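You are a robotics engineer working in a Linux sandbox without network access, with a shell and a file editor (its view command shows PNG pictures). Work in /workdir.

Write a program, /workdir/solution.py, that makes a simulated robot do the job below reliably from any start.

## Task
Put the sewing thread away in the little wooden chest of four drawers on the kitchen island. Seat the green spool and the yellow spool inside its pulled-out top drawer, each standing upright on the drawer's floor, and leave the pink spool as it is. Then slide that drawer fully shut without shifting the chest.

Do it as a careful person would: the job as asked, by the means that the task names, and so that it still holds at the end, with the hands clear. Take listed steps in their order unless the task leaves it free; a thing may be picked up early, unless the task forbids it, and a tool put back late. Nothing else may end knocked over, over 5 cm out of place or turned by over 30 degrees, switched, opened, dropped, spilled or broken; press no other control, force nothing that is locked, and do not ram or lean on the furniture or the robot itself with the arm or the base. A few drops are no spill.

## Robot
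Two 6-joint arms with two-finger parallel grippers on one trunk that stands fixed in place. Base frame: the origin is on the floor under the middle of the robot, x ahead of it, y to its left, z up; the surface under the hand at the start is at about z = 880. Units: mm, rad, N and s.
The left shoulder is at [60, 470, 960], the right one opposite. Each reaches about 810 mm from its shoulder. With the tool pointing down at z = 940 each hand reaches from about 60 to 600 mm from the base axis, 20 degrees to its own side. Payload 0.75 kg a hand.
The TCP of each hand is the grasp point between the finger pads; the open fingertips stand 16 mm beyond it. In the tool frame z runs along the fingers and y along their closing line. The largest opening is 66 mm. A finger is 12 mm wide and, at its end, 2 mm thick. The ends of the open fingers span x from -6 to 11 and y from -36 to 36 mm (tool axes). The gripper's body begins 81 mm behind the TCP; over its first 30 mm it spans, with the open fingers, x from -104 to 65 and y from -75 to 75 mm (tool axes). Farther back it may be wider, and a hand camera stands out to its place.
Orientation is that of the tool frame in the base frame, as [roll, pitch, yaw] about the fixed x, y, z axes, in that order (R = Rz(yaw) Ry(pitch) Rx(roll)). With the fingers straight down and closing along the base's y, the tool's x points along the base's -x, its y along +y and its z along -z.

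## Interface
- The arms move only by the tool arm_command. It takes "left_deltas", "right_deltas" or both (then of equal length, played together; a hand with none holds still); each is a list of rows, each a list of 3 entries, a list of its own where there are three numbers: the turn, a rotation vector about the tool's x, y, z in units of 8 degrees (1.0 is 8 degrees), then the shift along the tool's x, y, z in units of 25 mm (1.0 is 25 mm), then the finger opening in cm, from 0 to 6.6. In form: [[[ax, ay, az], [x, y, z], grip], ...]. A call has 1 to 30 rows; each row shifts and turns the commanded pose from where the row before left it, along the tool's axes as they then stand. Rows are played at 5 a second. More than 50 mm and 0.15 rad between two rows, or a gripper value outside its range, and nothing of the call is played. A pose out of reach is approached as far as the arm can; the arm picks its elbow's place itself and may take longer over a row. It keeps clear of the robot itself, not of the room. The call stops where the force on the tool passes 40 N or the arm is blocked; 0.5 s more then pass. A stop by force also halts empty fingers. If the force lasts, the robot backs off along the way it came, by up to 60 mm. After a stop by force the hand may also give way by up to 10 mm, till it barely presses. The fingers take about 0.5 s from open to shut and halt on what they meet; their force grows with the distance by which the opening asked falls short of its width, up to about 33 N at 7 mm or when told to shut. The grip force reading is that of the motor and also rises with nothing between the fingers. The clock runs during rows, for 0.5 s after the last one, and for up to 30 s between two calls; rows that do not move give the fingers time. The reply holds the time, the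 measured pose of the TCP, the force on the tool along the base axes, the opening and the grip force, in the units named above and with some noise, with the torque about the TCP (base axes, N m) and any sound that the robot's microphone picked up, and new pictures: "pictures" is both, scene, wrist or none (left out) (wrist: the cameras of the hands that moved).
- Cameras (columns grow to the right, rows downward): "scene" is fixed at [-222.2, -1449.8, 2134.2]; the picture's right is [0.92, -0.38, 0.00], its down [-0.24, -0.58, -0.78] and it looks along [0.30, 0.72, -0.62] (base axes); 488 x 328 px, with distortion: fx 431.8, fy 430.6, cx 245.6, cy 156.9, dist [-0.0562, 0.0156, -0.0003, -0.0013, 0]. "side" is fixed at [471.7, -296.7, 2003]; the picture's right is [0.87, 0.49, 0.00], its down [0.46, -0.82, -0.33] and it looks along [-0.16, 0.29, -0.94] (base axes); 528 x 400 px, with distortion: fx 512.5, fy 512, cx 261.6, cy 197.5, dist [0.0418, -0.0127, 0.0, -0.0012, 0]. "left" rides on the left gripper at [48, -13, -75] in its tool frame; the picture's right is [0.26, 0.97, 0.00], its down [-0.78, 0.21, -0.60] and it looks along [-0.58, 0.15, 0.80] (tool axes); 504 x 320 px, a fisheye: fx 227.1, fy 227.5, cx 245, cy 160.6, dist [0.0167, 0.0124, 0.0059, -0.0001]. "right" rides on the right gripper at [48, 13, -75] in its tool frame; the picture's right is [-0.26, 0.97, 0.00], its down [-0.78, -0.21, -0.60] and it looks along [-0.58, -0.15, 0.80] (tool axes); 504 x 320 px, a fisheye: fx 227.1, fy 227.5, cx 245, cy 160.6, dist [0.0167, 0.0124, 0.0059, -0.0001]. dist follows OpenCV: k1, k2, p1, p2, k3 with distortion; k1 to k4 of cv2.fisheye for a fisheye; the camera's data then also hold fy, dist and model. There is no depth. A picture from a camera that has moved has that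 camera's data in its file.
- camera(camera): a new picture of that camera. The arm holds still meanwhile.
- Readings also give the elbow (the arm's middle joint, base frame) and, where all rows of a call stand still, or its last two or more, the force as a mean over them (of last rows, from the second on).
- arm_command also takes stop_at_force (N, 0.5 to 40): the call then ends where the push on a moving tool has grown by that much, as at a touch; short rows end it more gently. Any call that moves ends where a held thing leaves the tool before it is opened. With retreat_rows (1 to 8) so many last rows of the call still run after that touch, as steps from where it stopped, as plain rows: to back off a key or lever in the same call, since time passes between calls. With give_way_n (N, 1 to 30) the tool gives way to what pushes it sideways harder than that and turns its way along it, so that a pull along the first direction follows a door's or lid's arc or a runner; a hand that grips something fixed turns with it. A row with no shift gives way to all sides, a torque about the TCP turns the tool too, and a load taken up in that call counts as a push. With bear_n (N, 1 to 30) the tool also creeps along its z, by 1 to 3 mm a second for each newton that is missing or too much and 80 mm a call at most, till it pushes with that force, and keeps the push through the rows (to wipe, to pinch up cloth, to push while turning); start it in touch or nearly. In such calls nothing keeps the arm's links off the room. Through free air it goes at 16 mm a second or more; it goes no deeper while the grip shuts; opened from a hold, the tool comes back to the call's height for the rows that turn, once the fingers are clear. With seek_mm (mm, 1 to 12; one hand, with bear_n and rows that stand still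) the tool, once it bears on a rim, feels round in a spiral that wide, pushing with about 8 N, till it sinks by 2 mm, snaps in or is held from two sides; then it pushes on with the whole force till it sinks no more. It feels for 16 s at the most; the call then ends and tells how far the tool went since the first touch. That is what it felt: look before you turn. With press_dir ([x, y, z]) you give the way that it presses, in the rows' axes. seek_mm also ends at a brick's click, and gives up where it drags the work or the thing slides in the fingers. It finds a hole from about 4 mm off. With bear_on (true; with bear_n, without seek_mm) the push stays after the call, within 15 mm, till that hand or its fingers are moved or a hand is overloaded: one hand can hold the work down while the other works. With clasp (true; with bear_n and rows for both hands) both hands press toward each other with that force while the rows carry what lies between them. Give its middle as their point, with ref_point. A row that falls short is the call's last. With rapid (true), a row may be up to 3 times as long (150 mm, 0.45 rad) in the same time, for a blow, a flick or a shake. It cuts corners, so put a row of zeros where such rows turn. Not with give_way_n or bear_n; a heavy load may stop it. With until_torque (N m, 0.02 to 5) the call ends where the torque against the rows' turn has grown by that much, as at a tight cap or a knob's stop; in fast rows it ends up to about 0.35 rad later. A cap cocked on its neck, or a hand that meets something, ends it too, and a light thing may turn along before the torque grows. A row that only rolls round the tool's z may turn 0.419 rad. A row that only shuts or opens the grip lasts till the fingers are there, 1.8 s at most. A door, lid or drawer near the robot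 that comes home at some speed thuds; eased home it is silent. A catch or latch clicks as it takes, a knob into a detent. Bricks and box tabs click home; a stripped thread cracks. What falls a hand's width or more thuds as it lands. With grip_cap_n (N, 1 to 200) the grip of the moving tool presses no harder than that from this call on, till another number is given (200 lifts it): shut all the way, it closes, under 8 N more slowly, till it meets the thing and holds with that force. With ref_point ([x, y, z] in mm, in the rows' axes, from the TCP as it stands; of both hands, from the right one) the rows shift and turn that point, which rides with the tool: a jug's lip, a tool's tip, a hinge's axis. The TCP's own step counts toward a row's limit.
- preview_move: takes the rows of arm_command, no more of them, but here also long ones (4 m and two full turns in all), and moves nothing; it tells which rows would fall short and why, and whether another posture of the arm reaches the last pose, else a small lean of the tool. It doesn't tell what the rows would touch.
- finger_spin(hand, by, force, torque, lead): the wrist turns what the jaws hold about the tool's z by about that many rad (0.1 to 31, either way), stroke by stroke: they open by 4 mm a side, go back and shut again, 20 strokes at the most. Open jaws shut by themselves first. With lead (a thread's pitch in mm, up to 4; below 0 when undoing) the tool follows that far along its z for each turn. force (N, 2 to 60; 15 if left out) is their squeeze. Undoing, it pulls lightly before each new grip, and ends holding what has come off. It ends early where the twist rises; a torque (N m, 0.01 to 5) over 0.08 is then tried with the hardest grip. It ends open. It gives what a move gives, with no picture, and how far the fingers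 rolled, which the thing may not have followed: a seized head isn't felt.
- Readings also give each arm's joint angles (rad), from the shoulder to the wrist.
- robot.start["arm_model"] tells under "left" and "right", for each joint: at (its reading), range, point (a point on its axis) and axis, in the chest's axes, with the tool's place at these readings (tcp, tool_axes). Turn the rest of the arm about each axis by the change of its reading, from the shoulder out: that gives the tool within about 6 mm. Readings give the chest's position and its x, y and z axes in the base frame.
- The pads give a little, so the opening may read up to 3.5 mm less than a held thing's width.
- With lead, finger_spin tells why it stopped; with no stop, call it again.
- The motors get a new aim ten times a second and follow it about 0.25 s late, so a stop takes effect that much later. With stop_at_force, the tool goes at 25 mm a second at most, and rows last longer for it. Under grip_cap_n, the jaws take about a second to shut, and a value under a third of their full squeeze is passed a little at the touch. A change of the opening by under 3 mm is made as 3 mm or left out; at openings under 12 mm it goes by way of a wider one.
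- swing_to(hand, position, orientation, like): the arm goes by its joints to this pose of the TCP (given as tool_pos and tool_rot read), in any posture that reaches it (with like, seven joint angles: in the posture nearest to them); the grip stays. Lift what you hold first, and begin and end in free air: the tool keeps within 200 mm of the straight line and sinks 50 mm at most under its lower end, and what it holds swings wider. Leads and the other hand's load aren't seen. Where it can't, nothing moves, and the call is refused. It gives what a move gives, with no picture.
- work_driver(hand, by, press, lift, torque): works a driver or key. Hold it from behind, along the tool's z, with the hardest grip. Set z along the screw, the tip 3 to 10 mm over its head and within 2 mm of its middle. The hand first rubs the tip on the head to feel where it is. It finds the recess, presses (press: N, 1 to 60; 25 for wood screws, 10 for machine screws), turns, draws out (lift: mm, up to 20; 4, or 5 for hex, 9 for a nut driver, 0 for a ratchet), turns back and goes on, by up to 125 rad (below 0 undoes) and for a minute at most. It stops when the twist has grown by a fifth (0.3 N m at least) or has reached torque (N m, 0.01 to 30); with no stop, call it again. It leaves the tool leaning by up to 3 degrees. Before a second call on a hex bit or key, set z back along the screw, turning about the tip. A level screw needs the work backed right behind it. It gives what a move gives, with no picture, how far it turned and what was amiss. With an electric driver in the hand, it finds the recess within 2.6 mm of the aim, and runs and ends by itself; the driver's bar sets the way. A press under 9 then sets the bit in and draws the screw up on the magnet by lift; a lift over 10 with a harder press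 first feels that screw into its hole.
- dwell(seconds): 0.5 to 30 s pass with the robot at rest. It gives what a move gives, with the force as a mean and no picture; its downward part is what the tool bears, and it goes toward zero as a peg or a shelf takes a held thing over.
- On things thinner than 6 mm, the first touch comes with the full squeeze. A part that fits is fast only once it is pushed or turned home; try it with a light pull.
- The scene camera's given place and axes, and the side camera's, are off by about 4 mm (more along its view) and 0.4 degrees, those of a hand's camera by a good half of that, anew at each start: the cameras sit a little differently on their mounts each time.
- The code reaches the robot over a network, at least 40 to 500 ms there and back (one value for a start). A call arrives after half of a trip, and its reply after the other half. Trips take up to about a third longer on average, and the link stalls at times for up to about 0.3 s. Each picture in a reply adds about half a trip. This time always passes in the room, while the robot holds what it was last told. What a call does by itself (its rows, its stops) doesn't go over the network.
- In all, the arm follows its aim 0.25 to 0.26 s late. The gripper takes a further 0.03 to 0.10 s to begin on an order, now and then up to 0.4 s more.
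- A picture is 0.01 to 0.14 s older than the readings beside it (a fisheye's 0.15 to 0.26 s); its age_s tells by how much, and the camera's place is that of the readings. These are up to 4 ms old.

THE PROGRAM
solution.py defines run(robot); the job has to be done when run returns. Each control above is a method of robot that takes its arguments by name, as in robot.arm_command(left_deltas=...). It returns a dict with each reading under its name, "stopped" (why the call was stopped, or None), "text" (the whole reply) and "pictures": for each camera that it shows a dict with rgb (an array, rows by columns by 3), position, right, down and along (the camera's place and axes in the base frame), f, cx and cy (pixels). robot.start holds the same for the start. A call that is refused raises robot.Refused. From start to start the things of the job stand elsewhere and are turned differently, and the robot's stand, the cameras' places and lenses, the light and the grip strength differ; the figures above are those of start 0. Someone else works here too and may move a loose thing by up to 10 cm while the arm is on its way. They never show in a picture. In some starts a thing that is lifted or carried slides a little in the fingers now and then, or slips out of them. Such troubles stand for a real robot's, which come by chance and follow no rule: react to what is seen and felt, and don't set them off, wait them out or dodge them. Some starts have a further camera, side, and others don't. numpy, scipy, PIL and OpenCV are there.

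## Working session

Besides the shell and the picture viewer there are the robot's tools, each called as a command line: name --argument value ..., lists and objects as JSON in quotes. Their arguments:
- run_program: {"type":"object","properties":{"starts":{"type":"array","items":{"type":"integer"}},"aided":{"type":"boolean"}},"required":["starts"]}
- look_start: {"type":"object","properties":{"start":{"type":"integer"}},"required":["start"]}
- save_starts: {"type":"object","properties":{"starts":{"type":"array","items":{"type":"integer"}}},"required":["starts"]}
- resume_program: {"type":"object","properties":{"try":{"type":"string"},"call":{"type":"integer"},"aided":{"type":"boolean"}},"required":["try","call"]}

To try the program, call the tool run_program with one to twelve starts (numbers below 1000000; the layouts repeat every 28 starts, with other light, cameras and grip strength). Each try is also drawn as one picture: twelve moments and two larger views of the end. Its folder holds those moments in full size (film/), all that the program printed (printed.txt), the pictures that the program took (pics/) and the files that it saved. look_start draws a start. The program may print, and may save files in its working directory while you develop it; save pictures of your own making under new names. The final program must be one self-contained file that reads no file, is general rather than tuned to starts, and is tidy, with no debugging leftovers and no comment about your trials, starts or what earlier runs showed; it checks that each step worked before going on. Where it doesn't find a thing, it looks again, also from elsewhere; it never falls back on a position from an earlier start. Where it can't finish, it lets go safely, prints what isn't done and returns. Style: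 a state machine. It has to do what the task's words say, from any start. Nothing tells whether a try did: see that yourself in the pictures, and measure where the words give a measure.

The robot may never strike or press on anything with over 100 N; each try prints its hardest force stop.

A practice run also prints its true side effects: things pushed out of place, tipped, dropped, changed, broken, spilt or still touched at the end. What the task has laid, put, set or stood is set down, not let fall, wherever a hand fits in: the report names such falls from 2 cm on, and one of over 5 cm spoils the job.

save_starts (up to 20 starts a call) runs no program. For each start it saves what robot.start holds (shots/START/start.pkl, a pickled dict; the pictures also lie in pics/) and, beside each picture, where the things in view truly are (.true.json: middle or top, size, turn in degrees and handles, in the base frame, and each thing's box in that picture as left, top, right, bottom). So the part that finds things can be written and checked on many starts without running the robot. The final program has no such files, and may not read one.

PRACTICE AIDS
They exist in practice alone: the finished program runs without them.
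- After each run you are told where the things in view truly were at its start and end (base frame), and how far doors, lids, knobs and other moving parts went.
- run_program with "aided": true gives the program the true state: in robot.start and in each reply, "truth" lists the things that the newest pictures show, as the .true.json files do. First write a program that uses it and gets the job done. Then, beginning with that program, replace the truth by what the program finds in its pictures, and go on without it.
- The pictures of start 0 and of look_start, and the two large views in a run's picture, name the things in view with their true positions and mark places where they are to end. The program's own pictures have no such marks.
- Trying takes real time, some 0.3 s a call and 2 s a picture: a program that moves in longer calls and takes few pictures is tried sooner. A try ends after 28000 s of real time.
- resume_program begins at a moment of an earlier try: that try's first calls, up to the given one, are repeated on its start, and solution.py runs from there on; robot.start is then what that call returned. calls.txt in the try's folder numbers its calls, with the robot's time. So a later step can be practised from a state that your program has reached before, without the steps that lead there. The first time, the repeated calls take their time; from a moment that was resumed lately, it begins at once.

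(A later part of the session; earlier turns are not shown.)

```bash
cd /workdir; cat src/i_job.py; cat dev/t45.py
```

```text
# ------------------------------------------------------------------------------- the state machine

COLOURS = ("green", "yellow")
PARKING = {"left": pose(leaning(-20, 10), [-190, 340, 250]), "right": pose(leaning(20, 10), [-190, -340, 250])}
# Hand, tool pose, and the middle of what its camera sees best from there.
LOOKOUTS = [(hand, pose(leaning(heading, tilt), position), np.array(middle)) for hand, position, heading, tilt, middle in (
    ("left", (-150, 110, 260), -25, 8, (-90, 110, 20)), ("left", (-130, 290, 210), -35, 10, (-70, 250, 20)),
    ("left", (-70, 70, 200), -60, 28, (-55, 55, 100)), ("left", (20, 250, 210), -70, 5, (50, 190, 20)),
    ("left", (-110, 190, 100), -75, 30, (-70, 60, 0)), ("left", (-130, 400, 240), 0, 10, (0, 400, 20)),
    ("right", (-150, -270, 220), 30, 10, (-70, -250, 20)), ("right", (-130, -170, 190), 40, 10, (-80, -110, 20)),
    ("right", (-90, -40, 200), 55, 20, (-55, 40, 110)), ("right", (20, -250, 210), 70, 5, (60, -190, 20)),
    ("right", (-110, -130, 100), 70, 30, (-70, 0, 0)), ("right", (-130, -400, 240), 0, 10, (0, -400, 20)))]
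DRAWER_LOOKOUT = pose(leaning(-60, 28), [-70, 70, 200])
WATCH_POSE = pose(leaning(65, 20), [-100, -140, 150])
SIGHT_RANGE = 420.0
CLOSING_OPENINGS, HOLDING_RANGE = (38.0, 33.0, 29.0, 24.0, 18.0), (20.0, 32.0)
PUSH_OPENING, PUSH_TILT = 54.0, 45.0
KNOB_OPENINGS, TUCKED_SLIDE = (40.0, 30.0, 25.0, 21.0, 17.0, 13.0), 16.0
SHUT_GAP, CHEST_LEEWAY = 0.8, 6.0
MOST_VISITS = 30


class GiveUp(Exception):
    """The job can't be finished."""


def is_seated(spool, slide):
    x, y, z = spool[:3, 3]
    return lean_of(spool) == UPRIGHT and abs(z - SEATED_Z) < 5 and could_rest((x, y), DRAWER_FLOOR, slide)


def is_shaded(spool, slide):
    return spool[2, 3] < DRAWER_WALL_Z[1] + 8 and could_rest(spool[:3, 3], DRAWER_FLOOR, slide)


def is_overhung(spool):
    x, y, z = spool[:3, 3]
    return -FULL_SLIDE - 50 < x < 0 and abs(y) < CHEST_HALF_WIDTH + 30 and z < FRONT_Z[0]


def pushing_pose(slide):
    """The tool's pose with a fingertip on either side of the knob of the drawer at that slide."""
    axes = leaning(0, PUSH_TILT)
    return pose(axes, [-slide - FRONT_BOARD, DRAWER_Y, KNOB_Z] - FINGER[0, 0] * axes[:, 2])


def knob_pose(slide):
    """The tool's pose with that knob between its pads."""
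    axes = leaning(0, PUSH_TILT)
    return pose(axes, [-slide - FRONT_BOARD - KNOB_OUT, DRAWER_Y, KNOB_Z] - axes @ PAD)


class Job:
    """Each state is a method that does one step, checks it, and returns the state to go on with."""

    def __init__(self, robot):
        self.robot, self.calibration = robot, Calibration()
        self.arms = {hand: Arm(robot, self.calibration, hand) for hand in HANDS}
        self.arm, self.parked = self.arms["left"], set()
        self.spools, self.seats, self.detoured = {}, {}, set()
        self.last_seen = dict.fromkeys(COLOURS, np.eye(4))
        self.colour = self.plan = self.hold = self.place = self.chest_before = self.failure = None
        self.doubts, self.misses, self.uncovering, self.closing = 0, [], False, False

    def run(self):
        state, visits = self.survey, Counter()
        while state:
            visits[state.__name__] += 1
            try:
                if visits[state.__name__] > MOST_VISITS:
                    raise GiveUp(f"the step '{state.__name__}' fails again and again")
                state = state()
            except (Stopped, self.robot.Refused) as stop:
                print(f"Stopped in '{state.__name__}': {stop}")
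                state = self.recover
            except GiveUp as reason:
                state = None if self.failure else self.give_up
                self.failure, visits = self.failure or reason, Counter()
        self.report()

    # Helpers of the states.

    def planner(self, arm=None):
        return Planner(self.calibration, (arm or self.arm).hand, self.spools.values())

    def travel(self, arm, target, pace=FAST):
        planner, hold = self.planner(arm), self.hold if arm is self.arm else None
        body = hand_points(max(arm.opening, arm.grip), hold, resting=False)
        self.parked.discard(arm.hand)
        arm.follow(planner.route(arm.tool, planner.leaned(target), body), STEADY if hold else pace)

    def park(self, arm):
        if arm.hand not in self.parked:
            self.travel(arm, PARKING[arm.hand])
            self.parked.add(arm.hand)

    def take_turn(self, hand):
        """Park the other arm, so that this one has the table to itself."""
        self.park(self.arms["right" if hand == "left" else "left"])
        self.arm = self.arms[hand]
        self.parked.discard(hand)

    def look(self):
        return self.arm.look(self.hold.pose if self.hold else None)

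    def look_from(self, hand, tool):
        self.take_turn(hand)
        self.travel(self.arm, tool)
        if not self.hold and self.arm.grip < FULLY_OPEN:
            self.arm.set_grip(FULLY_OPEN)
        return self.look()

    def sight(self, view, colour):
        """The spool as the view shows it, if it does. One that was seated is known by its bore."""
        if colour in self.seats:
            spool = find_by_bore(view, shifted(self.seats[colour], [-view.slide, 0, 0]), SEATED_CONTRAST)
            if spool is not None:
                return Sighting(spool, 1.0, 0.0)
        sighting = find_spool(view, colour)
        if not sighting or length(sighting.pose[:3, 3] - view.camera[:3, 3]) > SIGHT_RANGE:
            return None
        if colour in COLOURS:
            sighting.pose = right_way_round(view, sighting.pose, self.last_seen[colour])
        return sighting if colour in COLOURS or is_seated(sighting.pose, view.slide) else None

    def remember(self, colour, spool):
        self.spools[colour] = self.last_seen[colour] = spool

    def note_standing(self, view):
        for colour in (*COLOURS, "pink"):
            sighting = None if self.hold and colour == self.colour else self.sight(view, colour)
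            if sighting and lean_of(sighting.pose) != LYING:
                self.remember(colour, sighting.pose)

    def seated(self, colour):
        return colour in self.spools and is_seated(self.spools[colour], self.calibration.slide)

    def is_last(self):
        return all(self.seated(colour) for colour in COLOURS if colour != self.colour)

    def lift(self, pace):
        """Leave a tight spot by the roomiest way."""
        first, second = self.planner().way_out(self.arm.tool, hand_points(self.arm.opening, self.hold))
        self.arm.follow(first, SLOW)
        self.arm.follow(second, pace)

    def check_hold(self, view):
        """Measure how the spool sits between the fingers, and tell whether that is known now.

        In the drawer's shade it can't be measured, but the bore shows whether it has slid.
        """
        if not HOLDING_RANGE[0] < self.arm.opening < HOLDING_RANGE[1]:
            raise Stopped(f"the {self.colour} spool is not between the fingers")
        expected = self.arm.tool @ self.hold.pose
        if is_shaded(expected, view.slide):
            spool = find_by_bore(view, expected, BORE_CONTRAST)
            return spool is not None and length(difference(spool, expected)[3:]) < 4.5
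        sighting = find_held_spool(view, self.colour, expected)
        if sighting:
            self.hold = self.hold.corrected(inverse(self.arm.tool) @ sighting.pose)
        return bool(sighting)

    def choose_place(self):
        planner = self.planner()
        if self.plan.staging:
            place = planner.table_place(self.hold, [self.plan.staging])
        else:
            place = planner.drawer_place(self.hold, self.is_last())
        return place or planner.table_place(self.hold, STAGING_SPOTS)

    def place_pose(self, height=0.0):
        tool = self.hold.tool(self.place.heading, self.place.centre, self.place.lean)
        return self.planner().leaned(shifted(tool, height * UP))

    def place_still_serves(self):
        planner, tool = self.planner(), self.hold.tool(self.place.heading, self.place.centre, self.place.lean)
        room = planner.room([tool], hand_points(RELEASE_OPENING, self.hold))[0]
        return planner.spare_reach(tool) > -4 and room > max(LEAST_ROOM, self.place.room - 3)

    # The states.

    def survey(self):
        """Find the chest, and let each arm see it twice, which also tells where its hand truly is."""
        for hand in [self.arm.hand] if self.hold else HANDS:
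            sights = 0
            for _, tool, _ in (entry for entry in LOOKOUTS if entry[0] == hand):
                if sights < 2 and (self.calibration.chest_found or tool[2, 3] > CRUISE_Z + 30):
                    view = self.look_from(hand, tool)
                    if view.shows_chest:
                        sights += 1
                        self.note_standing(view)
            if not sights and self.calibration.chest_found:
                raise GiveUp(f"the {hand} hand's camera doesn't recognise the chest")
        if not self.calibration.chest_found:
            raise GiveUp("the chest is not to be found")
        return self.carry if self.hold else self.meet_drawer if self.closing else self.choose

    def lose_chest(self):
        """The chest isn't where it was: all places have to be found anew."""
        self.lift(STEADY)
        self.calibration.forget_chest(10.0 if self.calibration.slide > OPEN_SLIDE else 30.0)
        self.spools.clear()
        self.uncovering = False
        return self.survey

    def choose(self):
        slide = self.calibration.slide
        if slide > 2 * TUCKED_SLIDE if self.uncovering else slide < OPEN_SLIDE:
            return self.work_drawer
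        waiting = [colour for colour in COLOURS if not self.seated(colour)]
        if not waiting:
            return self.inspect
        self.colour = waiting[0]
        return self.reach if self.colour in self.spools else self.search

    def work_drawer(self):
        """Slide the drawer by its knob: in, to uncover a spool that is out of reach under it, or out again."""
        self.take_turn("left")
        self.arm.grip, before = PUSH_OPENING, self.calibration.slide
        self.travel(self.arm, knob_pose(before + 35))
        if not self.look().shows_chest:
            return self.lose_chest
        self.arm.follow(self.planner().line(self.arm.tool, knob_pose(self.calibration.slide)), SLOW)
        self.arm.settle(knob_pose(self.calibration.slide))
        self.arm.set_grip(*KNOB_OPENINGS)
        if self.arm.opening < self.arm.grip + 1.5:
            raise Stopped("the knob is not between the fingers")
        start, goal = self.arm.tool, TUCKED_SLIDE if self.uncovering else FULL_SLIDE - 1
        try:
            self.arm.follow(self.planner().line(start, shifted(start, [self.calibration.slide - goal, 0, 0])), SLOW)
        finally:
            self.calibration.drawer_pushed(self.arm.tool[0, 3] - start[0, 3], 5.0)
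            for colour, spool in self.spools.items():
                self.spools[colour] = shifted(spool, [is_shaded(spool, before) * (before - self.calibration.slide), 0, 0])
        self.arm.set_grip(30.0, PUSH_OPENING)
        self.arm.shift(np.array([-35.0, 0, 0]))
        return self.choose if self.look_from("left", DRAWER_LOOKOUT).shows_drawer else self.lose_chest

    def search(self):
        """Look for the spool from one lookout after another. One that seems to lie is looked at twice."""
        self.spools.pop(self.colour, None)
        middle, lying = self.last_seen[self.colour][:3, 3], []
        for hand, tool, _ in sorted(LOOKOUTS, key=lambda entry: length((entry[2] - middle) * [1, 1, 2])):
            view = self.look_from(hand, tool)
            if view.lacks_chest:
                return self.lose_chest
            sighting = self.sight(view, self.colour)
            if sighting and lean_of(sighting.pose) != LYING:
                self.remember(self.colour, sighting.pose)
                return self.choose
            lying += [sighting] if sighting else []
            if len(lying) == 2:
                break
        if not lying:
            raise GiveUp(f"the {self.colour} spool is not to be found")
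        self.remember(self.colour, best_fit(lying).pose)
        return self.choose

    def reach(self):
        """Plan the spool's transfer, hover before it and make sure that it is still there."""
        spool = self.spools[self.colour]
        others = [place for colour, place in self.spools.items() if colour != self.colour]
        detour_cost = 50.0 if self.colour in self.detoured else DETOUR_COST
        blind = [heading for centre, heading in self.misses if length(centre - spool[:3, 3]) < 15]
        self.plan = plan_transfer(self.calibration, spool, others, self.is_last(), detour_cost, blind)
        if not self.plan:
            self.misses.clear()
            if is_overhung(spool) and not (blind or self.uncovering):
                self.uncovering = True
                return self.choose
            return self.search
        self.take_turn(self.plan.hand)
        self.arm.grip = GRASP_OPENING
        self.travel(self.arm, self.approach()[0])
        view = self.look()
        if view.lacks_chest:
            return self.lose_chest
        sighting = self.sight(view, self.colour)
        if not sighting:
            return self.miss
        self.remember(self.colour, sighting.pose)
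        as_planned = length(sighting.pose[:3, 3] - spool[:3, 3]) < 6 and sighting.pose[:3, 2] @ spool[:3, 2] > 0.99
        return self.grasp if as_planned and not self.seated(self.colour) else self.choose

    def approach(self):
        """The path from the hovering pose to the planned grasp of the spool where it was last seen."""
        take, others = self.plan.take, [place for colour, place in self.spools.items() if colour != self.colour]
        tool = self.plan.hold.tool(take.heading, self.spools[self.colour][:3, 3], take.lean)
        way = Planner(self.calibration, self.plan.hand, others).way_out(tool, hand_points(GRASP_OPENING))[0]
        return way[::-1] + [tool]

    def grasp(self):
        """Bring the fingers about the spool, look once more, and close them."""
        path = self.approach()
        self.arm.settle(path[0], 3.0)
        self.arm.follow(path[1:-2], SLOW)
        self.arm.settle(path[-1])
        sighting, spool = self.sight(self.look(), self.colour), self.spools[self.colour]
        if not sighting or length(sighting.pose[:3, 3] - spool[:3, 3]) > 9:
            return self.miss
        self.remember(self.colour, sighting.pose)
        if sighting.pose[:3, 2] @ spool[:3, 2] < 0.9:
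            self.lift(STEADY)
            return self.choose
        self.arm.settle(self.approach()[-1], 2.0)
        self.hold, self.doubts = self.plan.hold, 0
        del self.spools[self.colour]
        self.seats.pop(self.colour, None)
        self.arm.set_grip(*CLOSING_OPENINGS)
        self.check_hold(self.look())
        return self.carry

    def miss(self):
        """The spool isn't seen where the hand went for it. Should it still be there, come from another side."""
        self.misses.append((self.spools[self.colour][:3, 3], self.plan.take.heading))
        self.lift(STEADY)
        return self.search

    def carry(self):
        """Lift the spool and take it to above its place."""
        self.lift(STEADY)
        self.place = self.choose_place()
        if not self.place:
            raise GiveUp(f"there is no place for the {self.colour} spool")
        self.travel(self.arm, self.place_pose(CRUISE_Z + SPOOL_HALF - self.place.centre[2]))
        return self.set_down

    def set_down(self):
        """Lower the spool in ever shorter steps, checking the hold and the place before each."""
        level = np.inf
        for height in (STANDOFF + 5, 16, 5, 0, 0, 0):
            view = self.look()
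            if view.lacks_chest:
                return self.lose_chest
            if not self.check_hold(view) and self.doubts < 2:
                self.doubts += 1
                return self.carry
            if not self.place_still_serves():
                return self.carry
            target = self.place_pose(height)
            miss = difference(target, self.arm.tool)
            landed = miss[5] > -1.2 or miss[5] > -4 and self.arm.tool[2, 3] > level - 1
            if height == 0 and landed and length(miss[3:5]) < 4 and length(miss[:3]) < 0.08:
                break
            level = self.arm.tool[2, 3]
            self.arm.follow(self.planner().line(self.arm.tool, target), SLOW)
        return self.release

    def release(self):
        self.arm.set_grip(27.0, 32.0, RELEASE_OPENING)
        spool, self.hold, self.uncovering = self.arm.tool @ self.hold.pose, None, False
        self.remember(self.colour, spool)
        if self.plan.staging:
            self.detoured.add(self.colour)
        if is_shaded(spool, self.calibration.slide):
            self.seats[self.colour] = pose(np.eye(3), [spool[0, 3] + self.calibration.slide, spool[1, 3], SEATED_Z])
        self.arm.follow(self.planner().way_out(self.arm.tool, hand_points(RELEASE_OPENING))[0], SLOW)
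        return self.finish if self.failure else self.verify

    def verify(self):
        """See that the spool stands where it was left."""
        self.arm.set_grip(GRASP_OPENING)
        view = self.look()
        del self.spools[self.colour]
        self.note_standing(view)
        return self.choose

    def inspect(self):
        """See both spools standing in the drawer at the same time, before it is shut."""
        view = self.look_from("left", DRAWER_LOOKOUT)
        if not view.shows_chest:
            return self.lose_chest
        for colour in COLOURS:
            del self.spools[colour]
        self.note_standing(view)
        return self.meet_drawer if all(self.seated(colour) for colour in COLOURS) else self.choose

    def meet_drawer(self):
        """The right hand's camera watches the gap, and the left hand goes before the drawer's front."""
        self.take_turn("left")
        self.arm.grip, self.closing = PUSH_OPENING, True
        self.travel(self.arm, pushing_pose(self.calibration.slide + 30))
        self.look()
        self.travel(self.arms["right"], WATCH_POSE)
        if not self.arms["right"].look().shows_chest:
            return self.lose_chest
        if self.chest_before is not None:
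            self.check_chest(3 * CHEST_LEEWAY)
        self.chest_before = self.calibration.chest
        return self.push

    def check_chest(self, leeway):
        if length(difference(self.calibration.chest, self.chest_before)[3:]) > leeway:
            raise GiveUp("the chest gives way to the push")

    def watch_drawer(self, advance, doubt):
        """Measure the gap after a push, and tell whether the drawer was seen. The chest must stay where it was."""
        self.calibration.drawer_pushed(advance, doubt)
        view = self.arms["right"].look()
        self.check_chest(CHEST_LEEWAY)
        return view.shows_drawer

    def push(self):
        """Slide the drawer most of the way in."""
        for gap in (80.0, 50.0, 25.0):
            if self.calibration.slide > gap:
                self.arm.follow(self.planner().line(self.arm.tool, pushing_pose(gap)), SLOW)
                if not self.watch_drawer(self.calibration.slide - gap, 6.0):
                    return self.lose_chest
        return self.ease_home

    def ease_home(self):
        """Close the rest of the gap by its measured width, as the chest slides if pushed beyond that."""
        gap = max(self.calibration.slide, 0)
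        advance = gap + 2.0 if gap < 3 else 0.75 * gap
        self.arm.shift(np.array([advance, 0, 0]))
        if not self.watch_drawer(advance, 1.5):
            return self.lose_chest
        return self.withdraw if gap < 3 and self.calibration.slide < SHUT_GAP else self.ease_home

    def withdraw(self):
        """Take the hand off the drawer and see that it stays shut."""
        self.arm.shift(np.array([-40.0, 0, 0]))
        if not self.watch_drawer(0, 1.5):
            return self.lose_chest
        return self.finish if self.calibration.slide < 2 * SHUT_GAP else self.meet_drawer

    def recover(self):
        """After a stop: go on with a spool that is still held, or else get clear and look again."""
        self.arm.set_grip(*[self.arm.grip] * 3)
        if self.hold and HOLDING_RANGE[0] < self.arm.opening < HOLDING_RANGE[1]:
            return self.carry
        if self.hold:
            self.hold, self.last_seen[self.colour] = None, pose(np.eye(3), self.arm.tool[:3, 3] * [1, 1, 0.5])
        self.arm.set_grip(max(self.arm.grip, RELEASE_OPENING))
        self.lift(STEADY)
        if self.failure:
            return self.finish
        return self.meet_drawer if self.closing else self.choose

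    def give_up(self):
        """Put down whatever is held, on the table."""
        if self.hold:
            self.plan.staging = min(STAGING_SPOTS, key=lambda spot: length(spot - self.arm.tool[:2, 3]))
        return self.carry if self.hold else self.finish

    def finish(self):
        self.park(self.arm)
        for arm in self.arms.values():
            self.park(arm)

    def report(self):
        undone = [f"the {colour} spool is not seated" for colour in COLOURS if not (self.closing or self.seated(colour))]
        undone += ["the drawer is not shut"] if self.calibration.slide > 2 * SHUT_GAP else []
        if undone:
            print(f"Not done, as {self.failure}: {'; '.join(undone)}.")
        else:
            print("Done: both spools stand in the drawer, and it is shut.")


def run(robot):
    Job(robot).run()
# closed loop of plans for spools that lie or stand on their heads
from lib import *
from multiprocessing import Pool
up=lambda x,y,z:pose(np.eye(3),[x,y,z+SPOOL_HALF])
def one(n):
    rng=np.random.default_rng(n); C=Calibration(); C.state[:2]=rng.choice([420,470]),rng.choice([-50,0,50]); others=[up(1,58,DRAWER_FLOOR)]
    x,y=rng.uniform(-120,60),rng.choice([-1,1])*rng.uniform(160,290); yaw=rng.uniform(-np.pi,np.pi)
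    S=up(x,y,0)@END_OVER_END if n%4==0 else pose(rot_z(yaw)@rot_y(np.pi/2),[x,y,14]); line='%d (%d,%d) %s'%(n,x,y,'head' if n%4==0 else 'top%d'%np.degrees(yaw)); t=time.time(); cost=DETOUR_COST
    for k in range(5):
        p=plan_transfer(C,S,others,False,cost,()); cost=50
        if not p: return line+' NONE'
        if not p.staging: return line+' ok %ds'%(time.time()-t)
        l=Planner(C,p.hand,others).table_place(p.hold,[p.staging]); T=p.hold.tool(p.take.heading,p.take.centre,p.take.lean)@p.hold.pose
        assert T[:3,2]@S[:3,2]>.99
        S=p.hold.tool(l.heading,l.centre,l.lean)@p.hold.pose; line+=' |%s t%d h%d r%d>%s h%d %s'%(p.hand[0],p.hold.tilt,p.take.heading,p.take.room,p.staging,l.heading,'LAID' if l.lean else '')
    return line+' LOOP'
with Pool(2) as p:
    for l in p.imap(one,range(24)): print(l,flush=True)
```

```bash
cd /workdir; cat src/a_geom.py src/b_arm.py; cat dev/sub.py; cat dev/lib.py
```

```text
"""Seat the green and the yellow spool in the chest's open drawer, then slide the drawer shut.

The hand cameras do all the measuring. A model of the chest's edges is fitted to each picture,
which tells where the hand truly is; a filter learns the arms' joint offsets from that. Unless a
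name says otherwise, places are in the chest's frame: its origin is on the table under the middle
of the chest's front, x points into the chest, y to the left and z up. Units are mm, rad and N.
"""
from collections import Counter
from dataclasses import dataclass
from itertools import product

import cv2
import numpy as np
from scipy.ndimage import center_of_mass, map_coordinates
from scipy.spatial.transform import Rotation

# ------------------------------------------------------------------------------------ geometry

UP = np.array([0.0, 0.0, 1.0])


def turn(vector):
    return Rotation.from_rotvec(vector).as_matrix()


def turn_vector(matrix):
    return Rotation.from_matrix(matrix).as_rotvec()


def rot_y(angle):
    c, s = np.cos(angle), np.sin(angle)
    return np.array([[c, 0, s], [0, 1, 0], [-s, 0, c]])


def rot_z(angle):
    c, s = np.cos(angle), np.sin(angle)
    return np.array([[c, -s, 0], [s, c, 0], [0, 0, 1]])


def pose(rotation, position):
    matrix = np.eye(4)
    matrix[:3, :3], matrix[:3, 3] = rotation, position
    return matrix


def inverse(frame):
    return pose(frame[:3, :3].T, -frame[:3, :3].T @ frame[:3, 3])


def apply(frame, points):
    return np.asarray(points, float) @ frame[:3, :3].T + frame[:3, 3]


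def shifted(frame, offset):
    return pose(frame[:3, :3], frame[:3, 3] + offset)


def nudged(frame, step):
    """The frame turned about its own origin by step[:3] and shifted by step[3:6]."""
    return pose(turn(step[:3]) @ frame[:3, :3], frame[:3, 3] + step[3:6])


def difference(frame, reference):
    """The step that nudges the reference onto the frame."""
    return np.r_[turn_vector(frame[:3, :3] @ reference[:3, :3].T), frame[:3, 3] - reference[:3, 3]]


def length(vectors):
    return np.linalg.norm(vectors, axis=-1)


def unit(vectors):
    return vectors / (length(vectors)[..., None] + 1e-12)


def leaning(heading, tilt):
    """Tool axes with the fingers tilted from straight down toward a heading (both in degrees)."""
    return rot_z(np.radians(heading)) @ rot_y(np.pi - np.radians(tilt))
# ------------------------------------------------------------------------- the arms and the hands

HANDS = ("left", "right")
SHOULDERS = {"left": np.array([60.0, 470.0, 960.0]), "right": np.array([60.0, -470.0, 960.0])}
UPPER_ARM, FOREARM, WRIST_TO_TCP, ELBOW_KINK = 305.85, 300.0, 200.0, 0.196
FULL_STRETCH, MILD_STRETCH = 580.0, 558.0  # from shoulder to wrist
JOINT_RANGES = np.array([[-2.9, -1.6, 0.2, -2.9, 0.25, -2.9], [2.9, 1.15, 2.6, 2.9, 2.08, 2.9]])
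FULLY_OPEN = 66.0

# Cross-sections of a finger: z, least and most x, inner and outer y from the jaw's face.
FINGER = np.array([[16.2, 0, 9, 0, 2.5], [0, -6, 12, 0, 9.5], [-21, -13.5, 16.5, 2, 18],
                   [-53, -25, 34, 4, 28], [-81, -20, 34, 5, 30]])
# Rail, camera, camera bracket and wrist, as the opposite corners of boxes in the tool frame.
HAND_BODY = np.array([[[-25, -75, -108], [27, 75, -81]], [[25, -35, -100], [65, 35, -72]],
                      [[-106, -25, -148], [-25, 25, -103]], [[-40, -40, -240], [40, 40, -108]]])
BODY_MARGIN = 6.0


def forward_kinematics(hand, joints):
    """The tool's pose in the base frame."""
    axes = rot_z(joints[0])
    wrist = SHOULDERS[hand] + UPPER_ARM * (axes @ rot_y(joints[1] + ELBOW_KINK))[:, 2]
    axes = axes @ rot_y(joints[1] + joints[2])
    wrist = wrist + FOREARM * axes[:, 2]
    axes = axes @ rot_z(joints[3]) @ rot_y(joints[4]) @ rot_z(joints[5])
    return pose(axes, wrist + WRIST_TO_TCP * axes[:, 2])


def inverse_kinematics(hand, tool):
    """The joint angles, elbow up, for a tool pose in the base frame, or as near to it as can be."""
    wrist = tool[:3, 3] - WRIST_TO_TCP * tool[:3, 2] - SHOULDERS[hand]
    span = min(length(wrist), UPPER_ARM + FOREARM - 1)
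    waist, slope = np.arctan2(wrist[1], wrist[0]), np.arctan2(length(wrist[:2]), wrist[2])
    upper = slope - np.arccos((UPPER_ARM**2 + span**2 - FOREARM**2) / (2 * UPPER_ARM * span))
    fore = slope + np.arccos((FOREARM**2 + span**2 - UPPER_ARM**2) / (2 * FOREARM * span))
    rest = (rot_z(waist) @ rot_y(fore)).T @ tool[:3, :3]
    return np.array([waist, upper - ELBOW_KINK, fore - upper + ELBOW_KINK,
                     np.arctan2(rest[1, 2], rest[0, 2]), np.arccos(np.clip(rest[2, 2], -1, 1)),
                     np.arctan2(rest[2, 1], -rest[2, 0])])


def finger_outline(opening, spacing=5.0):
    """The corners of both fingers' cross-sections, as [finger, section, corner, xyz]."""
    z = np.linspace(FINGER[0, 0], FINGER[-1, 0], int((FINGER[0, 0] - FINGER[-1, 0]) / spacing) + 1)
    x0, x1, y0, y1 = (np.interp(-z, -FINGER[:, 0], FINGER[:, i]) for i in range(1, 5))
    corners = np.stack([np.c_[x, y + opening / 2, z] for x in (x0, x1) for y in (y0, y1)], 1)
    return np.stack([corners, corners * [1, -1, 1]])


def body_points(spacing=22.0):
    """Points on the surface of the hand's body, with a margin for what lies between them."""
    points = []
    for low, high in HAND_BODY:
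        counts = np.ceil((high - low) / spacing).astype(int) + 1
        grid = np.array(list(product(*(np.linspace(0, 1, n) for n in counts))))
        grid = grid[np.isin(grid[:, :2], (0, 1)).any(1) | (grid[:, 2] == 1)]
        points.append(low - BODY_MARGIN + grid * (high - low + 2 * BODY_MARGIN))
    return np.concatenate(points)


BODY_POINTS = body_points()
def sub(path,*pairs):
    s=open(path).read()
    for a,b in pairs:
        assert s.count(a)==1,(path,a,s.count(a))
        s=s.replace(a,b)
    open(path,'w').write(s)
import glob, sys, pickle, json, time
sys.path[:0]=['/workdir','/workdir/dev']
for _f in sorted(glob.glob('/workdir/src/*.py')): exec(compile(open(_f).read(),_f,'exec'))
np.set_printoptions(precision=2, suppress=True, linewidth=170)
from mont import mont
def read_tool(r,h): return pose(Rotation.from_euler('xyz',r[h+'_tool_rot']).as_matrix(), r[h+'_tool_pos'])
def campose(p): return pose(np.c_[p['right'],p['down'],p['along']],p['position'])
def draw(v,s=2,cam=None,slide=112):
    im=cv2.resize(v.rgb.astype(np.uint8)[...,::-1],None,fx=s,fy=s,interpolation=cv2.INTER_CUBIC)
    fr=cv2.resize(v.free,None,fx=s,fy=s); im[cv2.morphologyEx(fr,cv2.MORPH_GRADIENT,np.ones((2,2),np.uint8))>0]=(255,0,255)
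    cam=v.camera if cam is None else cam
    if cam is not None:
        e=visible_edges(slide,cam[:3,3]); px,al,no=v.edge_pixels(cam,e); k=look_up(v.backdrop,px)>0
        off,h=v.nearest_steps(px[k],al[k],(no*e.coarseness[:,None])[k],2)
        for u,g in zip(px[k],(abs(off)<.9)&(h>.04)): cv2.circle(im,tuple(np.round((u+.5)*s-.5).astype(int)),1,(0,255,0) if g else (0,0,255),-1)
    return im
def draw_spool(im,v,P,s,col=(255,0,0)):
    for ring in (v.project(v.camera,apply(P,SPOOL_RINGS[:,[2,3]]))).reshape(-1,24,2):
        cv2.polylines(im,[np.round(((ring+.5)*s-.5)*16).astype(np.int32)],True,col,1,cv2.LINE_AA,4)
    return im
def loadviews():
    V=[]
    for d in pickle.load(open('/workdir/v/views.pkl','rb')):
        v=View.__new__(View); v.__dict__=d; v.slide=112.; V.append(v)
    return V
def runviews(run):
    log,views=pickle.load(open(f'/workdir/runs/{run}/log.pkl','rb')); V=[]
    for d in views:
        v=View(log[d['call']][2]['pictures'][d['hand']],d['mount'],d['opening'],d.get('held')); v.camera,v.slide,v.hand,v.call=d['camera'],d['slide'],d['hand'],d['call']; v.reply=log[d['call']][2]; V.append(v)
    return V
is_lying=lambda s: lean_of(s)==90
```

```bash
cd /workdir; cat src/f_spool.py src/h_rig.py; cat dev/hook.py dev/drop.py
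```

```text
# ------------------------------------------------------------------------------- seeing the spools

SPOOL_RADIUS, SPOOL_HALF, THREAD_RADIUS, THREAD_HALF, RIM_HALF, BORE_RADIUS = 14.0, 21.5, 12.0, 15.8, 17.8, 3.2
SEATED_Z = DRAWER_FLOOR + SPOOL_HALF
CIRCLE = np.array([[np.cos(a), np.sin(a), 0] for a in np.linspace(0, 2 * np.pi, 24, endpoint=False)])
# Thread, inner and outer rim of the flange, and bore, at each end of a spool.
SPOOL_RINGS = np.array([[CIRCLE * radius + end * height * UP for radius, height in (
    (THREAD_RADIUS, THREAD_HALF), (SPOOL_RADIUS, RIM_HALF), (SPOOL_RADIUS, SPOOL_HALF),
    (BORE_RADIUS, SPOOL_HALF))] for end in (-1, 1)])
END_OVER_END = pose(rot_y(np.pi), np.zeros(3))
PATCH, FINE = 64, 4
GOOD_OVERLAP, BORE_CREDIT, LYING_DOUBT = 0.55, 0.25, 0.1
FAINT_CONTRAST, BORE_CONTRAST, SEATED_CONTRAST = 0.11, 0.2, 0.28
HELD_SPREADS = (0.03, 0.3, 0, 6, 1, 6)


@dataclass
class Sighting:
    """A spool as fitted to a picture. Its pose has the origin in its middle and z toward its top."""
    pose: np.ndarray
    overlap: float
    misfit: float


def best_fit(sightings):
    return min(sightings, key=lambda sighting: sighting.misfit, default=None)


def thread_colour(view, colour):
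    """From 0 to 1, how much each pixel looks like thread of that colour."""
    smooth = cv2.GaussianBlur(view.rgb, (0, 0), 0.7)
    red, green, blue = np.moveaxis(np.log(smooth + 5), -1, 0)
    to_green, from_blue = green - red, green - blue
    if colour == "green":
        shade = np.clip((90 - smooth[..., 0]) / 40, 0, 1)  # there the light comes off the wood and is browner
        strength = (np.minimum(to_green + 0.12 * shade, from_blue - 0.15 * shade) - 0.08) / 0.2
    elif colour == "yellow":
        strength = (from_blue + 2 * np.minimum(to_green, -0.1) - 6 * np.maximum(to_green, 0) - 0.53) / 0.35
    else:
        strength = (-to_green - np.maximum(from_blue, 0) - 0.16) / 0.15
    return np.clip(strength + 0.5, 0, 1) * (view.free > 0)


class Patch:
    """The part of a picture about a spool, enlarged or shrunk to a set size."""

    def __init__(self, view, thread, centre):
        self.view, distance = view, length(centre - view.camera[:3, 3])
        self.scale = view.focal[0] * 2 * np.arctan(38 / distance) / PATCH
        self.corner = view.project(view.camera, centre) - self.scale * (PATCH - 1) / 2
        pixels = (self.corner + self.scale * np.stack(np.meshgrid(*[np.arange(PATCH)] * 2), -1)).astype(np.float32)
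        thread, brightness, free = (cv2.remap(image.astype(np.float32), pixels, None, cv2.INTER_LINEAR)
                                    for image in (thread, np.log(view.brightness), shrunk(view.free, 2)))
        depth = cast_rays(chest_boxes(view.slide), view.camera[:3, 3], view.rays(pixels.reshape(-1, 2)))[0]
        clear = cv2.erode((depth.reshape(PATCH, PATCH) > distance - 18).astype(np.uint8), np.ones((3, 3), np.uint8))
        dark = cv2.morphologyEx(brightness, cv2.MORPH_BLACKHAT, cv2.getStructuringElement(cv2.MORPH_ELLIPSE, (13, 13)))
        self.free, self.shown = free > 0.99, (free > 0.99) & (clear > 0)
        self.thread, self.bore = (cv2.GaussianBlur(image, (0, 0), 1.0) for image in (thread, np.clip(dark / 0.6, 0, 1)))

    def render(self, spool):
        """How much of each pixel is thread, bore and end face, were the spool at that pose."""
        pixels = self.view.project(self.view.camera, apply(spool, SPOOL_RINGS))
        rings = np.round(16 * (FINE * ((pixels - self.corner) / self.scale + 0.5) - 0.5)).astype(np.int32)
        canvas = np.zeros((PATCH * FINE, PATCH * FINE, 3), np.uint8)
        height = apply(inverse(spool), self.view.camera[:3, 3])[2]
        near = rings[int(height > 0)]
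        for shape, value, shown in ((rings[:, 0], (255, 0, 0), True),
                                    (near[1:3], (0, 0, 0), abs(height) > THREAD_HALF),
                                    (near[2], (0, 0, 255), abs(height) > SPOOL_HALF),
                                    (near[3], (0, 255, 255), height > SPOOL_HALF)):
            if shown:
                cv2.fillConvexPoly(canvas, cv2.convexHull(shape.reshape(-1, 2)), value, shift=4)
        small = cv2.resize(canvas, (PATCH, PATCH), interpolation=cv2.INTER_AREA).astype(np.float32) / 255
        return np.moveaxis(cv2.GaussianBlur(small, (0, 0), 1.0 + 0.5 / self.scale), -1, 0)

    def centred(self, spool):
        """The spool, slid sideways until the middle of its thread is the middle of the patch."""
        for _ in range(2):
            thread = self.render(spool)[0] * self.shown
            if thread.sum() > 10:
                middles = np.array([center_of_mass(thread)[::-1], [(PATCH - 1) / 2] * 2])
                rays = self.view.rays(self.corner + self.scale * middles)
                drawn, seen = rays / np.minimum(rays[:, 2:], -0.2) * (spool[2, 3] - self.view.camera[2, 3])
                spool = shifted(spool, (seen - drawn) * [1, 1, 0])
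        return spool

    def fit(self, guess, axes, spreads, rounds=8):
        """Fit a spool that may turn about and shift along the axes as far as the spreads say."""
        loose = np.nonzero(spreads)[0]
        moves = (np.kron(np.eye(2), axes) * spreads).T[loose]
        probes = np.array([0.04] * 3 + [0.7] * 3)[loose] / np.array(spreads)[loose]
        amounts = np.zeros(len(loose))
        for _ in range(rounds):
            thread, bore, face = self.render(nudged(guess, amounts @ moves))
            weights = np.stack([self.shown, self.shown * (face > 0.9)]) / 2.0
            misses = (np.stack([self.thread - thread, self.bore - bore]) * weights).ravel()
            slopes = np.array([((self.render(nudged(guess, (amounts + probe) @ moves))
                                 - self.render(nudged(guess, (amounts - probe) @ moves)))[:2] * weights).ravel()
                               / (2 * probe.sum()) for probe in np.diag(probes)])
            step = np.linalg.solve(slopes @ slopes.T + np.eye(len(loose)), slopes @ misses - amounts)
            amounts += step / max(1, np.abs(step / probes).max() / 8)
            if np.abs(step / probes).max() < 0.15:
                break
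        spool = nudged(guess, amounts @ moves)
        thread, bore, face = self.render(spool)
        around = cv2.dilate(thread + face, np.ones((13, 13), np.uint8)) > 0.3
        union = np.maximum(thread * self.shown, self.thread * self.free)[around].sum()
        overlap = np.minimum(thread, self.thread)[self.shown].sum() / max(union, 60.0)
        stray_bore = np.abs(self.bore - bore)[self.shown & (bore > 0.3)].sum()
        return Sighting(spool, overlap, 1 - overlap + stray_bore / max(union, 60.0))


def could_rest(point, level, slide):
    """Tells whether a spool could rest at that level with its middle over the point."""
    x, y = point[:2]
    on_chest = -4 < x < CHEST_DEPTH + 4 and abs(y) < CHEST_HALF_WIDTH + 4
    if level == DRAWER_FLOOR:
        return -slide < x < DRAWER_LENGTH - slide and abs(y - DRAWER_Y) < DRAWER_INSIDE
    return on_chest if level == CHEST_HEIGHT else not on_chest and -170 < x < 215 and abs(y) < 500


def fit_resting_spool(patch, spot, level):
    """A spool that stands near that spot and level or, if that explains the patch far better, lies there."""
    start = pose(np.eye(3), [*spot, level + SPOOL_HALF])
    standing = patch.fit(patch.centred(start), np.eye(3), [0, 0, 0, 30, 30, 0.7])
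    credit = BORE_CREDIT * (find_by_bore(patch.view, standing.pose, BORE_CONTRAST, 4.0) is not None)
    to_beat = standing.misfit - LYING_DOUBT - (credit if level == DRAWER_FLOOR else 0)
    if to_beat > 0.1:
        starts = [pose(rot_z(yaw) @ rot_y(np.pi / 2), [*spot, level + SPOOL_RADIUS]) for yaw in np.arange(4) * np.pi / 4]
        lying = best_fit(patch.fit(patch.centred(start), np.eye(3), [0, 0, 1, 30, 30, 0.7], 6) for start in starts)
        if lying.misfit < to_beat:
            return Sighting(lying.pose, lying.overlap, lying.misfit + LYING_DOUBT)
    return Sighting(standing.pose, standing.overlap + credit, standing.misfit - credit)


def find_spool(view, colour):
    """The best sighting of a spool that stands or lies on the table, in the drawer or on the chest."""
    thread, eye, sightings = thread_colour(view, colour), view.camera[:3, 3], []
    _, _, stats, middles = cv2.connectedComponentsWithStats((thread > 0.5).astype(np.uint8))
    for area, middle in sorted(zip(stats[1:, cv2.CC_STAT_AREA], middles[1:].tolist()), reverse=True)[:14]:
        ray = view.rays(np.array(middle))
        for level in (0.0, DRAWER_FLOOR, CHEST_HEIGHT):
            distance = (level + 18 - eye[2]) / min(ray[2], -0.05)
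            centre = eye + ray * distance
            size = area * (distance / view.focal[0]) ** 2
            if distance > 40 and area >= 12 and 40 < size < 1900 and could_rest(centre, level, view.slide):
                sightings.append(fit_resting_spool(Patch(view, thread, centre), centre[:2], level))
    best = best_fit(sightings)
    return best if best and best.overlap > GOOD_OVERLAP else None


def find_held_spool(view, colour, expected):
    """The sighting of a spool between the fingers, where it may have slid or swung from the expected pose."""
    patch, axes = Patch(view, thread_colour(view, colour), expected[:3, 3]), (view.camera @ inverse(view.mount))[:3, :3]
    best = patch.fit(expected, axes, HELD_SPREADS)
    if best.misfit > 0.25:
        for swing, drop in product((-0.7, -0.35, 0, 0.35, 0.7), (-8, 0, 8)):
            start = nudged(expected, np.r_[swing * axes[:, 1], drop * axes[:, 2]])
            sighting = patch.fit(start, axes, HELD_SPREADS)
            best = sighting if sighting.misfit < best.misfit - 0.05 else best
    return best if best.overlap > GOOD_OVERLAP else None


def find_by_bore(view, spool, least_contrast, leeway=10.0):
    """The spool, slid across its axis so that the bore in its upper face lies on the picture's.

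    The face shows well even in the drawer's shade, where the thread loses its colour.
    """
    marks = np.arange(-leeway - 12, leeway + 12.1, 0.5)
    plane = np.stack(np.meshgrid(marks, marks, [SPOOL_HALF]), -1)[:, :, 0]
    pixels = view.project(view.camera, apply(spool, plane)).astype(np.float32)
    face = cv2.remap(view.brightness, pixels, None, cv2.INTER_LINEAR, borderMode=cv2.BORDER_REPLICATE)
    x, y = np.mgrid[-11:11.1:0.5, -11:11.1:0.5]
    radius, sector = np.hypot(x, y), np.round(np.arctan2(y, x) * 4 / np.pi) % 8
    kernels = [radius < BORE_RADIUS] + [(radius > 5) & (radius < 11) & (sector == k) for k in range(8)]
    bore, *rim = (cv2.filter2D(face, -1, kernel / kernel.sum()) for kernel in kernels)
    likely = (length(plane[..., :2]) < leeway) & (look_up(view.free, pixels) > 0)
    contrast = np.log(np.min(rim, 0) / bore) * likely
    if contrast.max() < least_contrast:
        return None
    middle = np.average(plane, (0, 1), np.dstack([np.maximum(contrast - 0.7 * contrast.max(), 0)] * 3))
    return spool @ pose(np.eye(3), middle * [1, 1, 0])


def right_way_round(view, spool, former):
    """The spool with its top at the end that has the bore; if no end shows well, as in its former pose."""
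    eye = view.camera[:3, 3]
    facing = spool if apply(inverse(spool), eye)[2] > 0 else spool @ END_OVER_END
    rim = apply(facing, SPOOL_RINGS[1, 2])
    rays, distances = unit(rim - eye), length(rim - eye)
    clear = (look_up(view.free, view.project(view.camera, rim)) > 0) & (
        cast_rays(chest_boxes(view.slide), eye, rays)[0] > distances)
    if clear.all() and distances.mean() < NEAR and np.mean(rays @ facing[:3, 2]) < -0.35:
        return facing @ END_OVER_END if find_by_bore(view, facing, FAINT_CONTRAST, 6.0) is None else facing
    return spool @ END_OVER_END if spool[:3, 2] @ former[:3, 2] < -0.5 else spool
# ---------------------------------------------------------------------------------- moving the arms

# How far the command leads each joint that moves down or up, and how that grows as the arm reaches out.
JOINT_SLACK = np.array([[-3, 10, -8, -0.5, -3.5, -2], [3, 12, 8, 0.5, 3.5, 2]]) / 1000
SLACK_BY_REACH = np.array([[0, -7.6e-5, 0, 0, 0, 0], [0, -0.4e-5, 0, 0, 0, 0]])
FAST, STEADY, SLOW = 24.0, 12.0, 5.0  # mm a row
ROWS_A_CALL = 30


class Stopped(Exception):
    """A move ended early."""


def joint_slack(joints):
    reach = UPPER_ARM * np.sin(joints[1] + ELBOW_KINK) + FOREARM * np.sin(joints[1] + joints[2])
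    return JOINT_SLACK + SLACK_BY_REACH * max(reach, 250)


def row(step, opening):
    """A row of arm_command for a step that is given as a pose in the tool's frame."""
    return [(turn_vector(step[:3, :3]) / np.radians(8)).tolist(), (step[:3, 3] / 25).tolist(), opening / 10]


def reported_tool(reply, hand):
    return pose(Rotation.from_euler("xyz", reply[f"{hand}_tool_rot"]).as_matrix(), reply[f"{hand}_tool_pos"])


def reported_camera(picture):
    return pose(np.c_[picture["right"], picture["down"], picture["along"]], picture["position"])


class Arm:
    """One arm: its readings, its camera, and moves to true poses in the chest's frame."""

    def __init__(self, robot, calibration, hand):
        self.robot, self.calibration, self.hand = robot, calibration, hand
        tool = reported_tool(robot.start, hand)
        self.joints, self.lead = inverse_kinematics(hand, tool), np.zeros(6)
        self.opening = self.grip = min(robot.start[f"{hand}_opening"], FULLY_OPEN)
        self.mount, self.mount_known = inverse(tool) @ reported_camera(robot.start["pictures"][hand]), False

    @property
    def tool(self):
        return self.calibration.tool(self.hand, self.joints)

    def command(self, rows, **options):
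        reply = self.robot.arm_command(**{f"{self.hand}_deltas": rows}, pictures="none", **options)
        joints = inverse_kinematics(self.hand, reported_tool(reply, self.hand))
        self.calibration.arm_moved(self.hand, length(joints - self.joints))
        self.joints, self.opening = joints, reply[f"{self.hand}_opening"]
        if reply["stopped"]:
            self.calibration.arm_stopped(self.hand, joints)
            self.lead = np.zeros(6)
            raise Stopped(reply["stopped"])

    def set_grip(self, *openings):
        self.grip = openings[-1]
        self.command([row(np.eye(4), opening) for opening in openings])

    def shift(self, offset):
        """Move the command by a short offset, gently and with no lead for friction."""
        count = int(length(offset) / 2.5) + 1
        self.command([row(pose(np.eye(3), offset @ self.tool[:3, :3] / count), self.grip)] * count)

    def follow(self, path, pace):
        """Go along a path of tool poses. The command leads each joint by what its friction takes."""
        path = [self.tool, *path]
        steps = np.array([difference(b, a) for a, b in zip(path, path[1:])])
        marks = np.r_[0, np.cumsum(np.maximum(length(steps[:, 3:]), 280 * length(steps[:, :3])))]
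        count = int(marks[-1] / pace) + 1
        joints = np.array([self.calibration.joints(self.hand, tool) for tool in path])
        stations = np.stack([np.interp(np.linspace(0, marks[-1], count + 1)[1:], marks, joint) for joint in joints.T], 1)
        for part in np.array_split(stations, -(-count // ROWS_A_CALL)):
            rows, here, aim = [], self.joints, forward_kinematics(self.hand, self.joints + self.lead)
            for station in part:
                change = np.clip(12 * (station - here), -0.35 / pace, 0.35 / pace)
                self.lead, here = np.clip(self.lead + change, *joint_slack(station)), station
                previous, aim = aim, forward_kinematics(self.hand, station + self.lead)
                rows.append(row(inverse(previous) @ aim, self.grip))
            self.command(rows)

    def settle(self, target, tolerance=1.2, tries=3):
        """Correct the last millimetres."""
        for _ in range(tries):
            if length(difference(target, self.tool)[3:]) > tolerance:
                self.follow([target], SLOW)

    def look(self, held=None):
        """Take a picture and fit the chest in it, leaving out a held spool's part of it."""
        picture = self.robot.camera(camera=self.hand)["pictures"][self.hand]
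        if not self.mount_known and self.opening > FULLY_OPEN - 2:
            mount = measure_mount(View(picture, self.mount, self.opening))
            self.mount, self.mount_known = (self.mount, False) if mount is None else (mount, True)
        view = View(picture, self.mount, self.opening, held)
        self.calibration.observe(view, self.hand, self.joints)
        return view
# development wrapper: logs every call and draws what was fitted
import pickle
np.set_printoptions(precision=1, suppress=True, linewidth=170)
_LINES=[]
def _p(*a): _LINES.append(' '.join(str(x) for x in a))
class _Logged:
    def __init__(s,robot): s.robot=robot; s.start=robot.start; s.Refused=robot.Refused; s.log=[('start',{},robot.start)]; s.ims=[]; s.last=robot.start; s.views=[]; s.states=[]
    def __getattr__(s,name):
        f=getattr(s.robot,name)
        def call(**kw):
            r=f(**kw); s.log.append((name,kw,r))
            if 'left_tool_pos' in r: s.last=r
            if r.get('stopped'): _p('STOP',len(s.log)-1,r['stopped'])
            if 'sound' in r.get('text',''): _p('SOUND',len(s.log)-1,[l for l in r['text'].split('\n') if 'sound' in l])
            return r
        return call
    def note(s,v,arm,held):
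        im=cv2.resize(v.rgb.astype(np.uint8)[...,::-1],None,fx=2,fy=2,interpolation=cv2.INTER_CUBIC)
        e=visible_edges(v.slide,v.camera[:3,3]); px,al,no=v.edge_pixels(v.camera,e); k=look_up(v.backdrop,px)>0; m=0
        if k.any():
            off,h=v.nearest_steps(px[k],al[k],(no*e.coarseness[:,None])[k],2); good=(abs(off)<.9)&(h>.04); m=good.sum()
            for u,g in zip(px[k],good): cv2.circle(im,tuple(np.round(u*2+.5).astype(int)),2,(0,255,0) if g else (0,0,255),-1)
        cv2.putText(im,'c%d %s'%(len(s.log)-1,s.states[-1] if s.states else ''),(8,620),0,1.1,(0,255,255),2)
        tr=''; t=s.log[-1][2].get('truth')
        if t:
            c=[x for x in s.start['truth'] if 'sewing chest' in x['name']][0]['centre']; o=np.array([c[0]-80,c[1],880])
            tr=' '.join('%s%s'%((np.array(x['centre'])-o).astype(int).tolist(),'t%d'%x['tilt'] if x['tilt'] else '') for x in t if 'spool' in x['name'] and 'centre' in x).replace(', ',',')+''.join(' slide %.1f'%x['now'] for x in t if x['name']=='thread drawer' and 'now' in x and x['now']<111.5)+''.join(' CHEST %s'%(np.array(x['centre'])-c) for x in t if 'sewing chest' in x['name'] and np.any(np.array(x['centre'])!=c))
        _p(' v%d c%d %s %s %d/%d s%.1f'%(len(s.ims),len(s.log)-1,arm.hand[0],'ok' if v.shows_chest else 'LACK' if v.lacks_chest else 'no',m,k.sum(),v.slide),tr)
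        v.im=im; s.ims.append(im); s.views.append(dict(call=len(s.log)-1,hand=arm.hand,mount=v.mount,camera=v.camera,slide=v.slide,opening=v.opening,held=held,state=s.states[-1] if s.states else '',colour=s.job.colour))
def _draw(v,P,col=(255,0,0)):
    for ring in (v.project(v.camera,apply(P,SPOOL_RINGS[:,[2,3]]))).reshape(-1,24,2):
        cv2.polylines(v.im,[np.round((ring*2+.5)*16).astype(np.int32)],True,col,1,cv2.LINE_AA,4)
_look=Arm.look
def _l(arm,held=None):
    v=_look(arm,held); arm.robot.note(v,arm,held); return v
Arm.look=_l
_fs=find_spool
def find_spool(v,c):
    s=_fs(v,c)
    if s: _draw(v,s.pose); _p('    ',c,s.pose[:3,3],'LYING %s'%s.pose[:2,2] if lean_of(s.pose)==90 else '','%.2f %.2f'%(s.overlap,s.misfit))
    return s
_rw=right_way_round
def right_way_round(v,P,F):
    r=_rw(v,P,F)
    if lean_of(r): _p('      top ->',r[:3,2])
    return r
_fh=find_held_spool
def find_held_spool(v,c,e):
    s=_fh(v,c,e)
    if s:
        _draw(v,s.pose); H=inverse(v.camera@inverse(v.mount))@s.pose
        _p('     held',s.pose[:3,3],'t%.0f'%np.degrees(np.arccos(s.pose[2,2])),'in tool',H[:3,3],'%.0f'%np.degrees(np.arctan2(-H[0,2],-H[2,2])),'%.2f %.2f'%(s.overlap,s.misfit),'op',v.opening)
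    else: _p('     held NONE op',v.opening)
    return s
_fb=find_by_bore
def find_by_bore(v,P,c,*a,**k):
    r=_fb(v,P,c,*a,**k); m=0
    if a: return r
    if r is not None:
        _draw(v,r,(0,255,255)); m=max(x for x in np.arange(0.1,1.2,.1) if x<c or _fb(v,P,x,**k) is not None)
    _p('     bore',P[:3,3],'NONE' if r is None else '-> %s c%.1f'%(r[:3,3]-P[:3,3],m))
    return r
_follow=Arm.follow
def _f(arm,path,pace):
    _follow(arm,path,pace); d=difference(arm.tool,path[-1]); _p('       move c%d'%(len(arm.robot.log)-1),arm.hand[0],path[-1][:3,3].round(),'err',d[3:],'%.1f'%np.degrees(length(d[:3])))
Arm.follow=_f
def _wrap(name):
    f=getattr(Job,name)
    def g(job):
        job.robot.states.append(name); _p('==',name,job.colour or '','c%d'%(len(job.robot.log)-1)); r=f(job)
        if name=='reach' and job.plan: P=job.plan; _p('   plan',P.hand,'tilt',P.hold.tilt,'h%.0f'%P.take.heading,'room %.1f'%P.take.room,P.staging,'worth %.1f'%P.worth)
        if name=='carry': P=job.place; _p('   place h',P.heading,P.centre,'LAID' if P.lean else '','room %.1f'%P.room,'spare %.0f'%job.planner().spare_reach(job.place_pose()))
        return r
    g.__name__=name; setattr(Job,name,g)
for _n in 'survey lose_chest choose work_drawer search reach grasp miss carry set_down release verify inspect meet_drawer push ease_home withdraw recover give_up finish'.split(): _wrap(_n)
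def run(robot):
    L=_Logged(robot); L.job=Job(L)
    try: L.job.run()
    finally:
        for _,_,r in L.log:
            for k in ('scene','side'): r.get('pictures',{}).pop(k,None)
        pickle.dump((L.log,L.views),open('log.pkl','wb')); open('trace.txt','w').write('\n'.join(_LINES)+'\n')
        for i,im in enumerate(L.ims): cv2.imwrite('fit%02d.jpg'%i,im)
        print(' '.join(s[:4] for s in L.states if s!='choose'))
# development: lets a carried spool fall once, to practise the recovery
_follow2=Arm.follow
_DROP={}
def _fd(arm,path,pace):
    job=arm.robot.job
    if not _DROP:
        rng=np.random.default_rng(int(abs(arm.robot.start['left_ft_force'][0]*1000+arm.robot.start['pictures']['left']['rgb'].sum())))
        _DROP.update(n=int(rng.choice(DROP_AT)),colour=str(rng.choice(DROP_COLOURS)),share=rng.uniform(*DROP_SHARE),seen=0,done=False); _p('DROP PLAN',_DROP)
    if job.hold and arm is job.arm and job.colour==_DROP['colour'] and not _DROP['done']:
        _DROP['seen']+=1
        if _DROP['seen']==_DROP['n']:
            _DROP['done']=True
            _follow2(arm,path[:max(1,int(len(path)*_DROP['share']))],pace)
            arm.command([row(np.eye(4),40.)]*3+[row(np.eye(4),arm.grip)]*2); _p('DROPPED',arm.tool[:3,3])
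            raise Stopped('slipped')
    _follow2(arm,path,pace)
Arm.follow=_fd
DROP_AT,DROP_COLOURS,DROP_SHARE=(1,1,2,3,5),('green','yellow'),(0.1,0.9)
```

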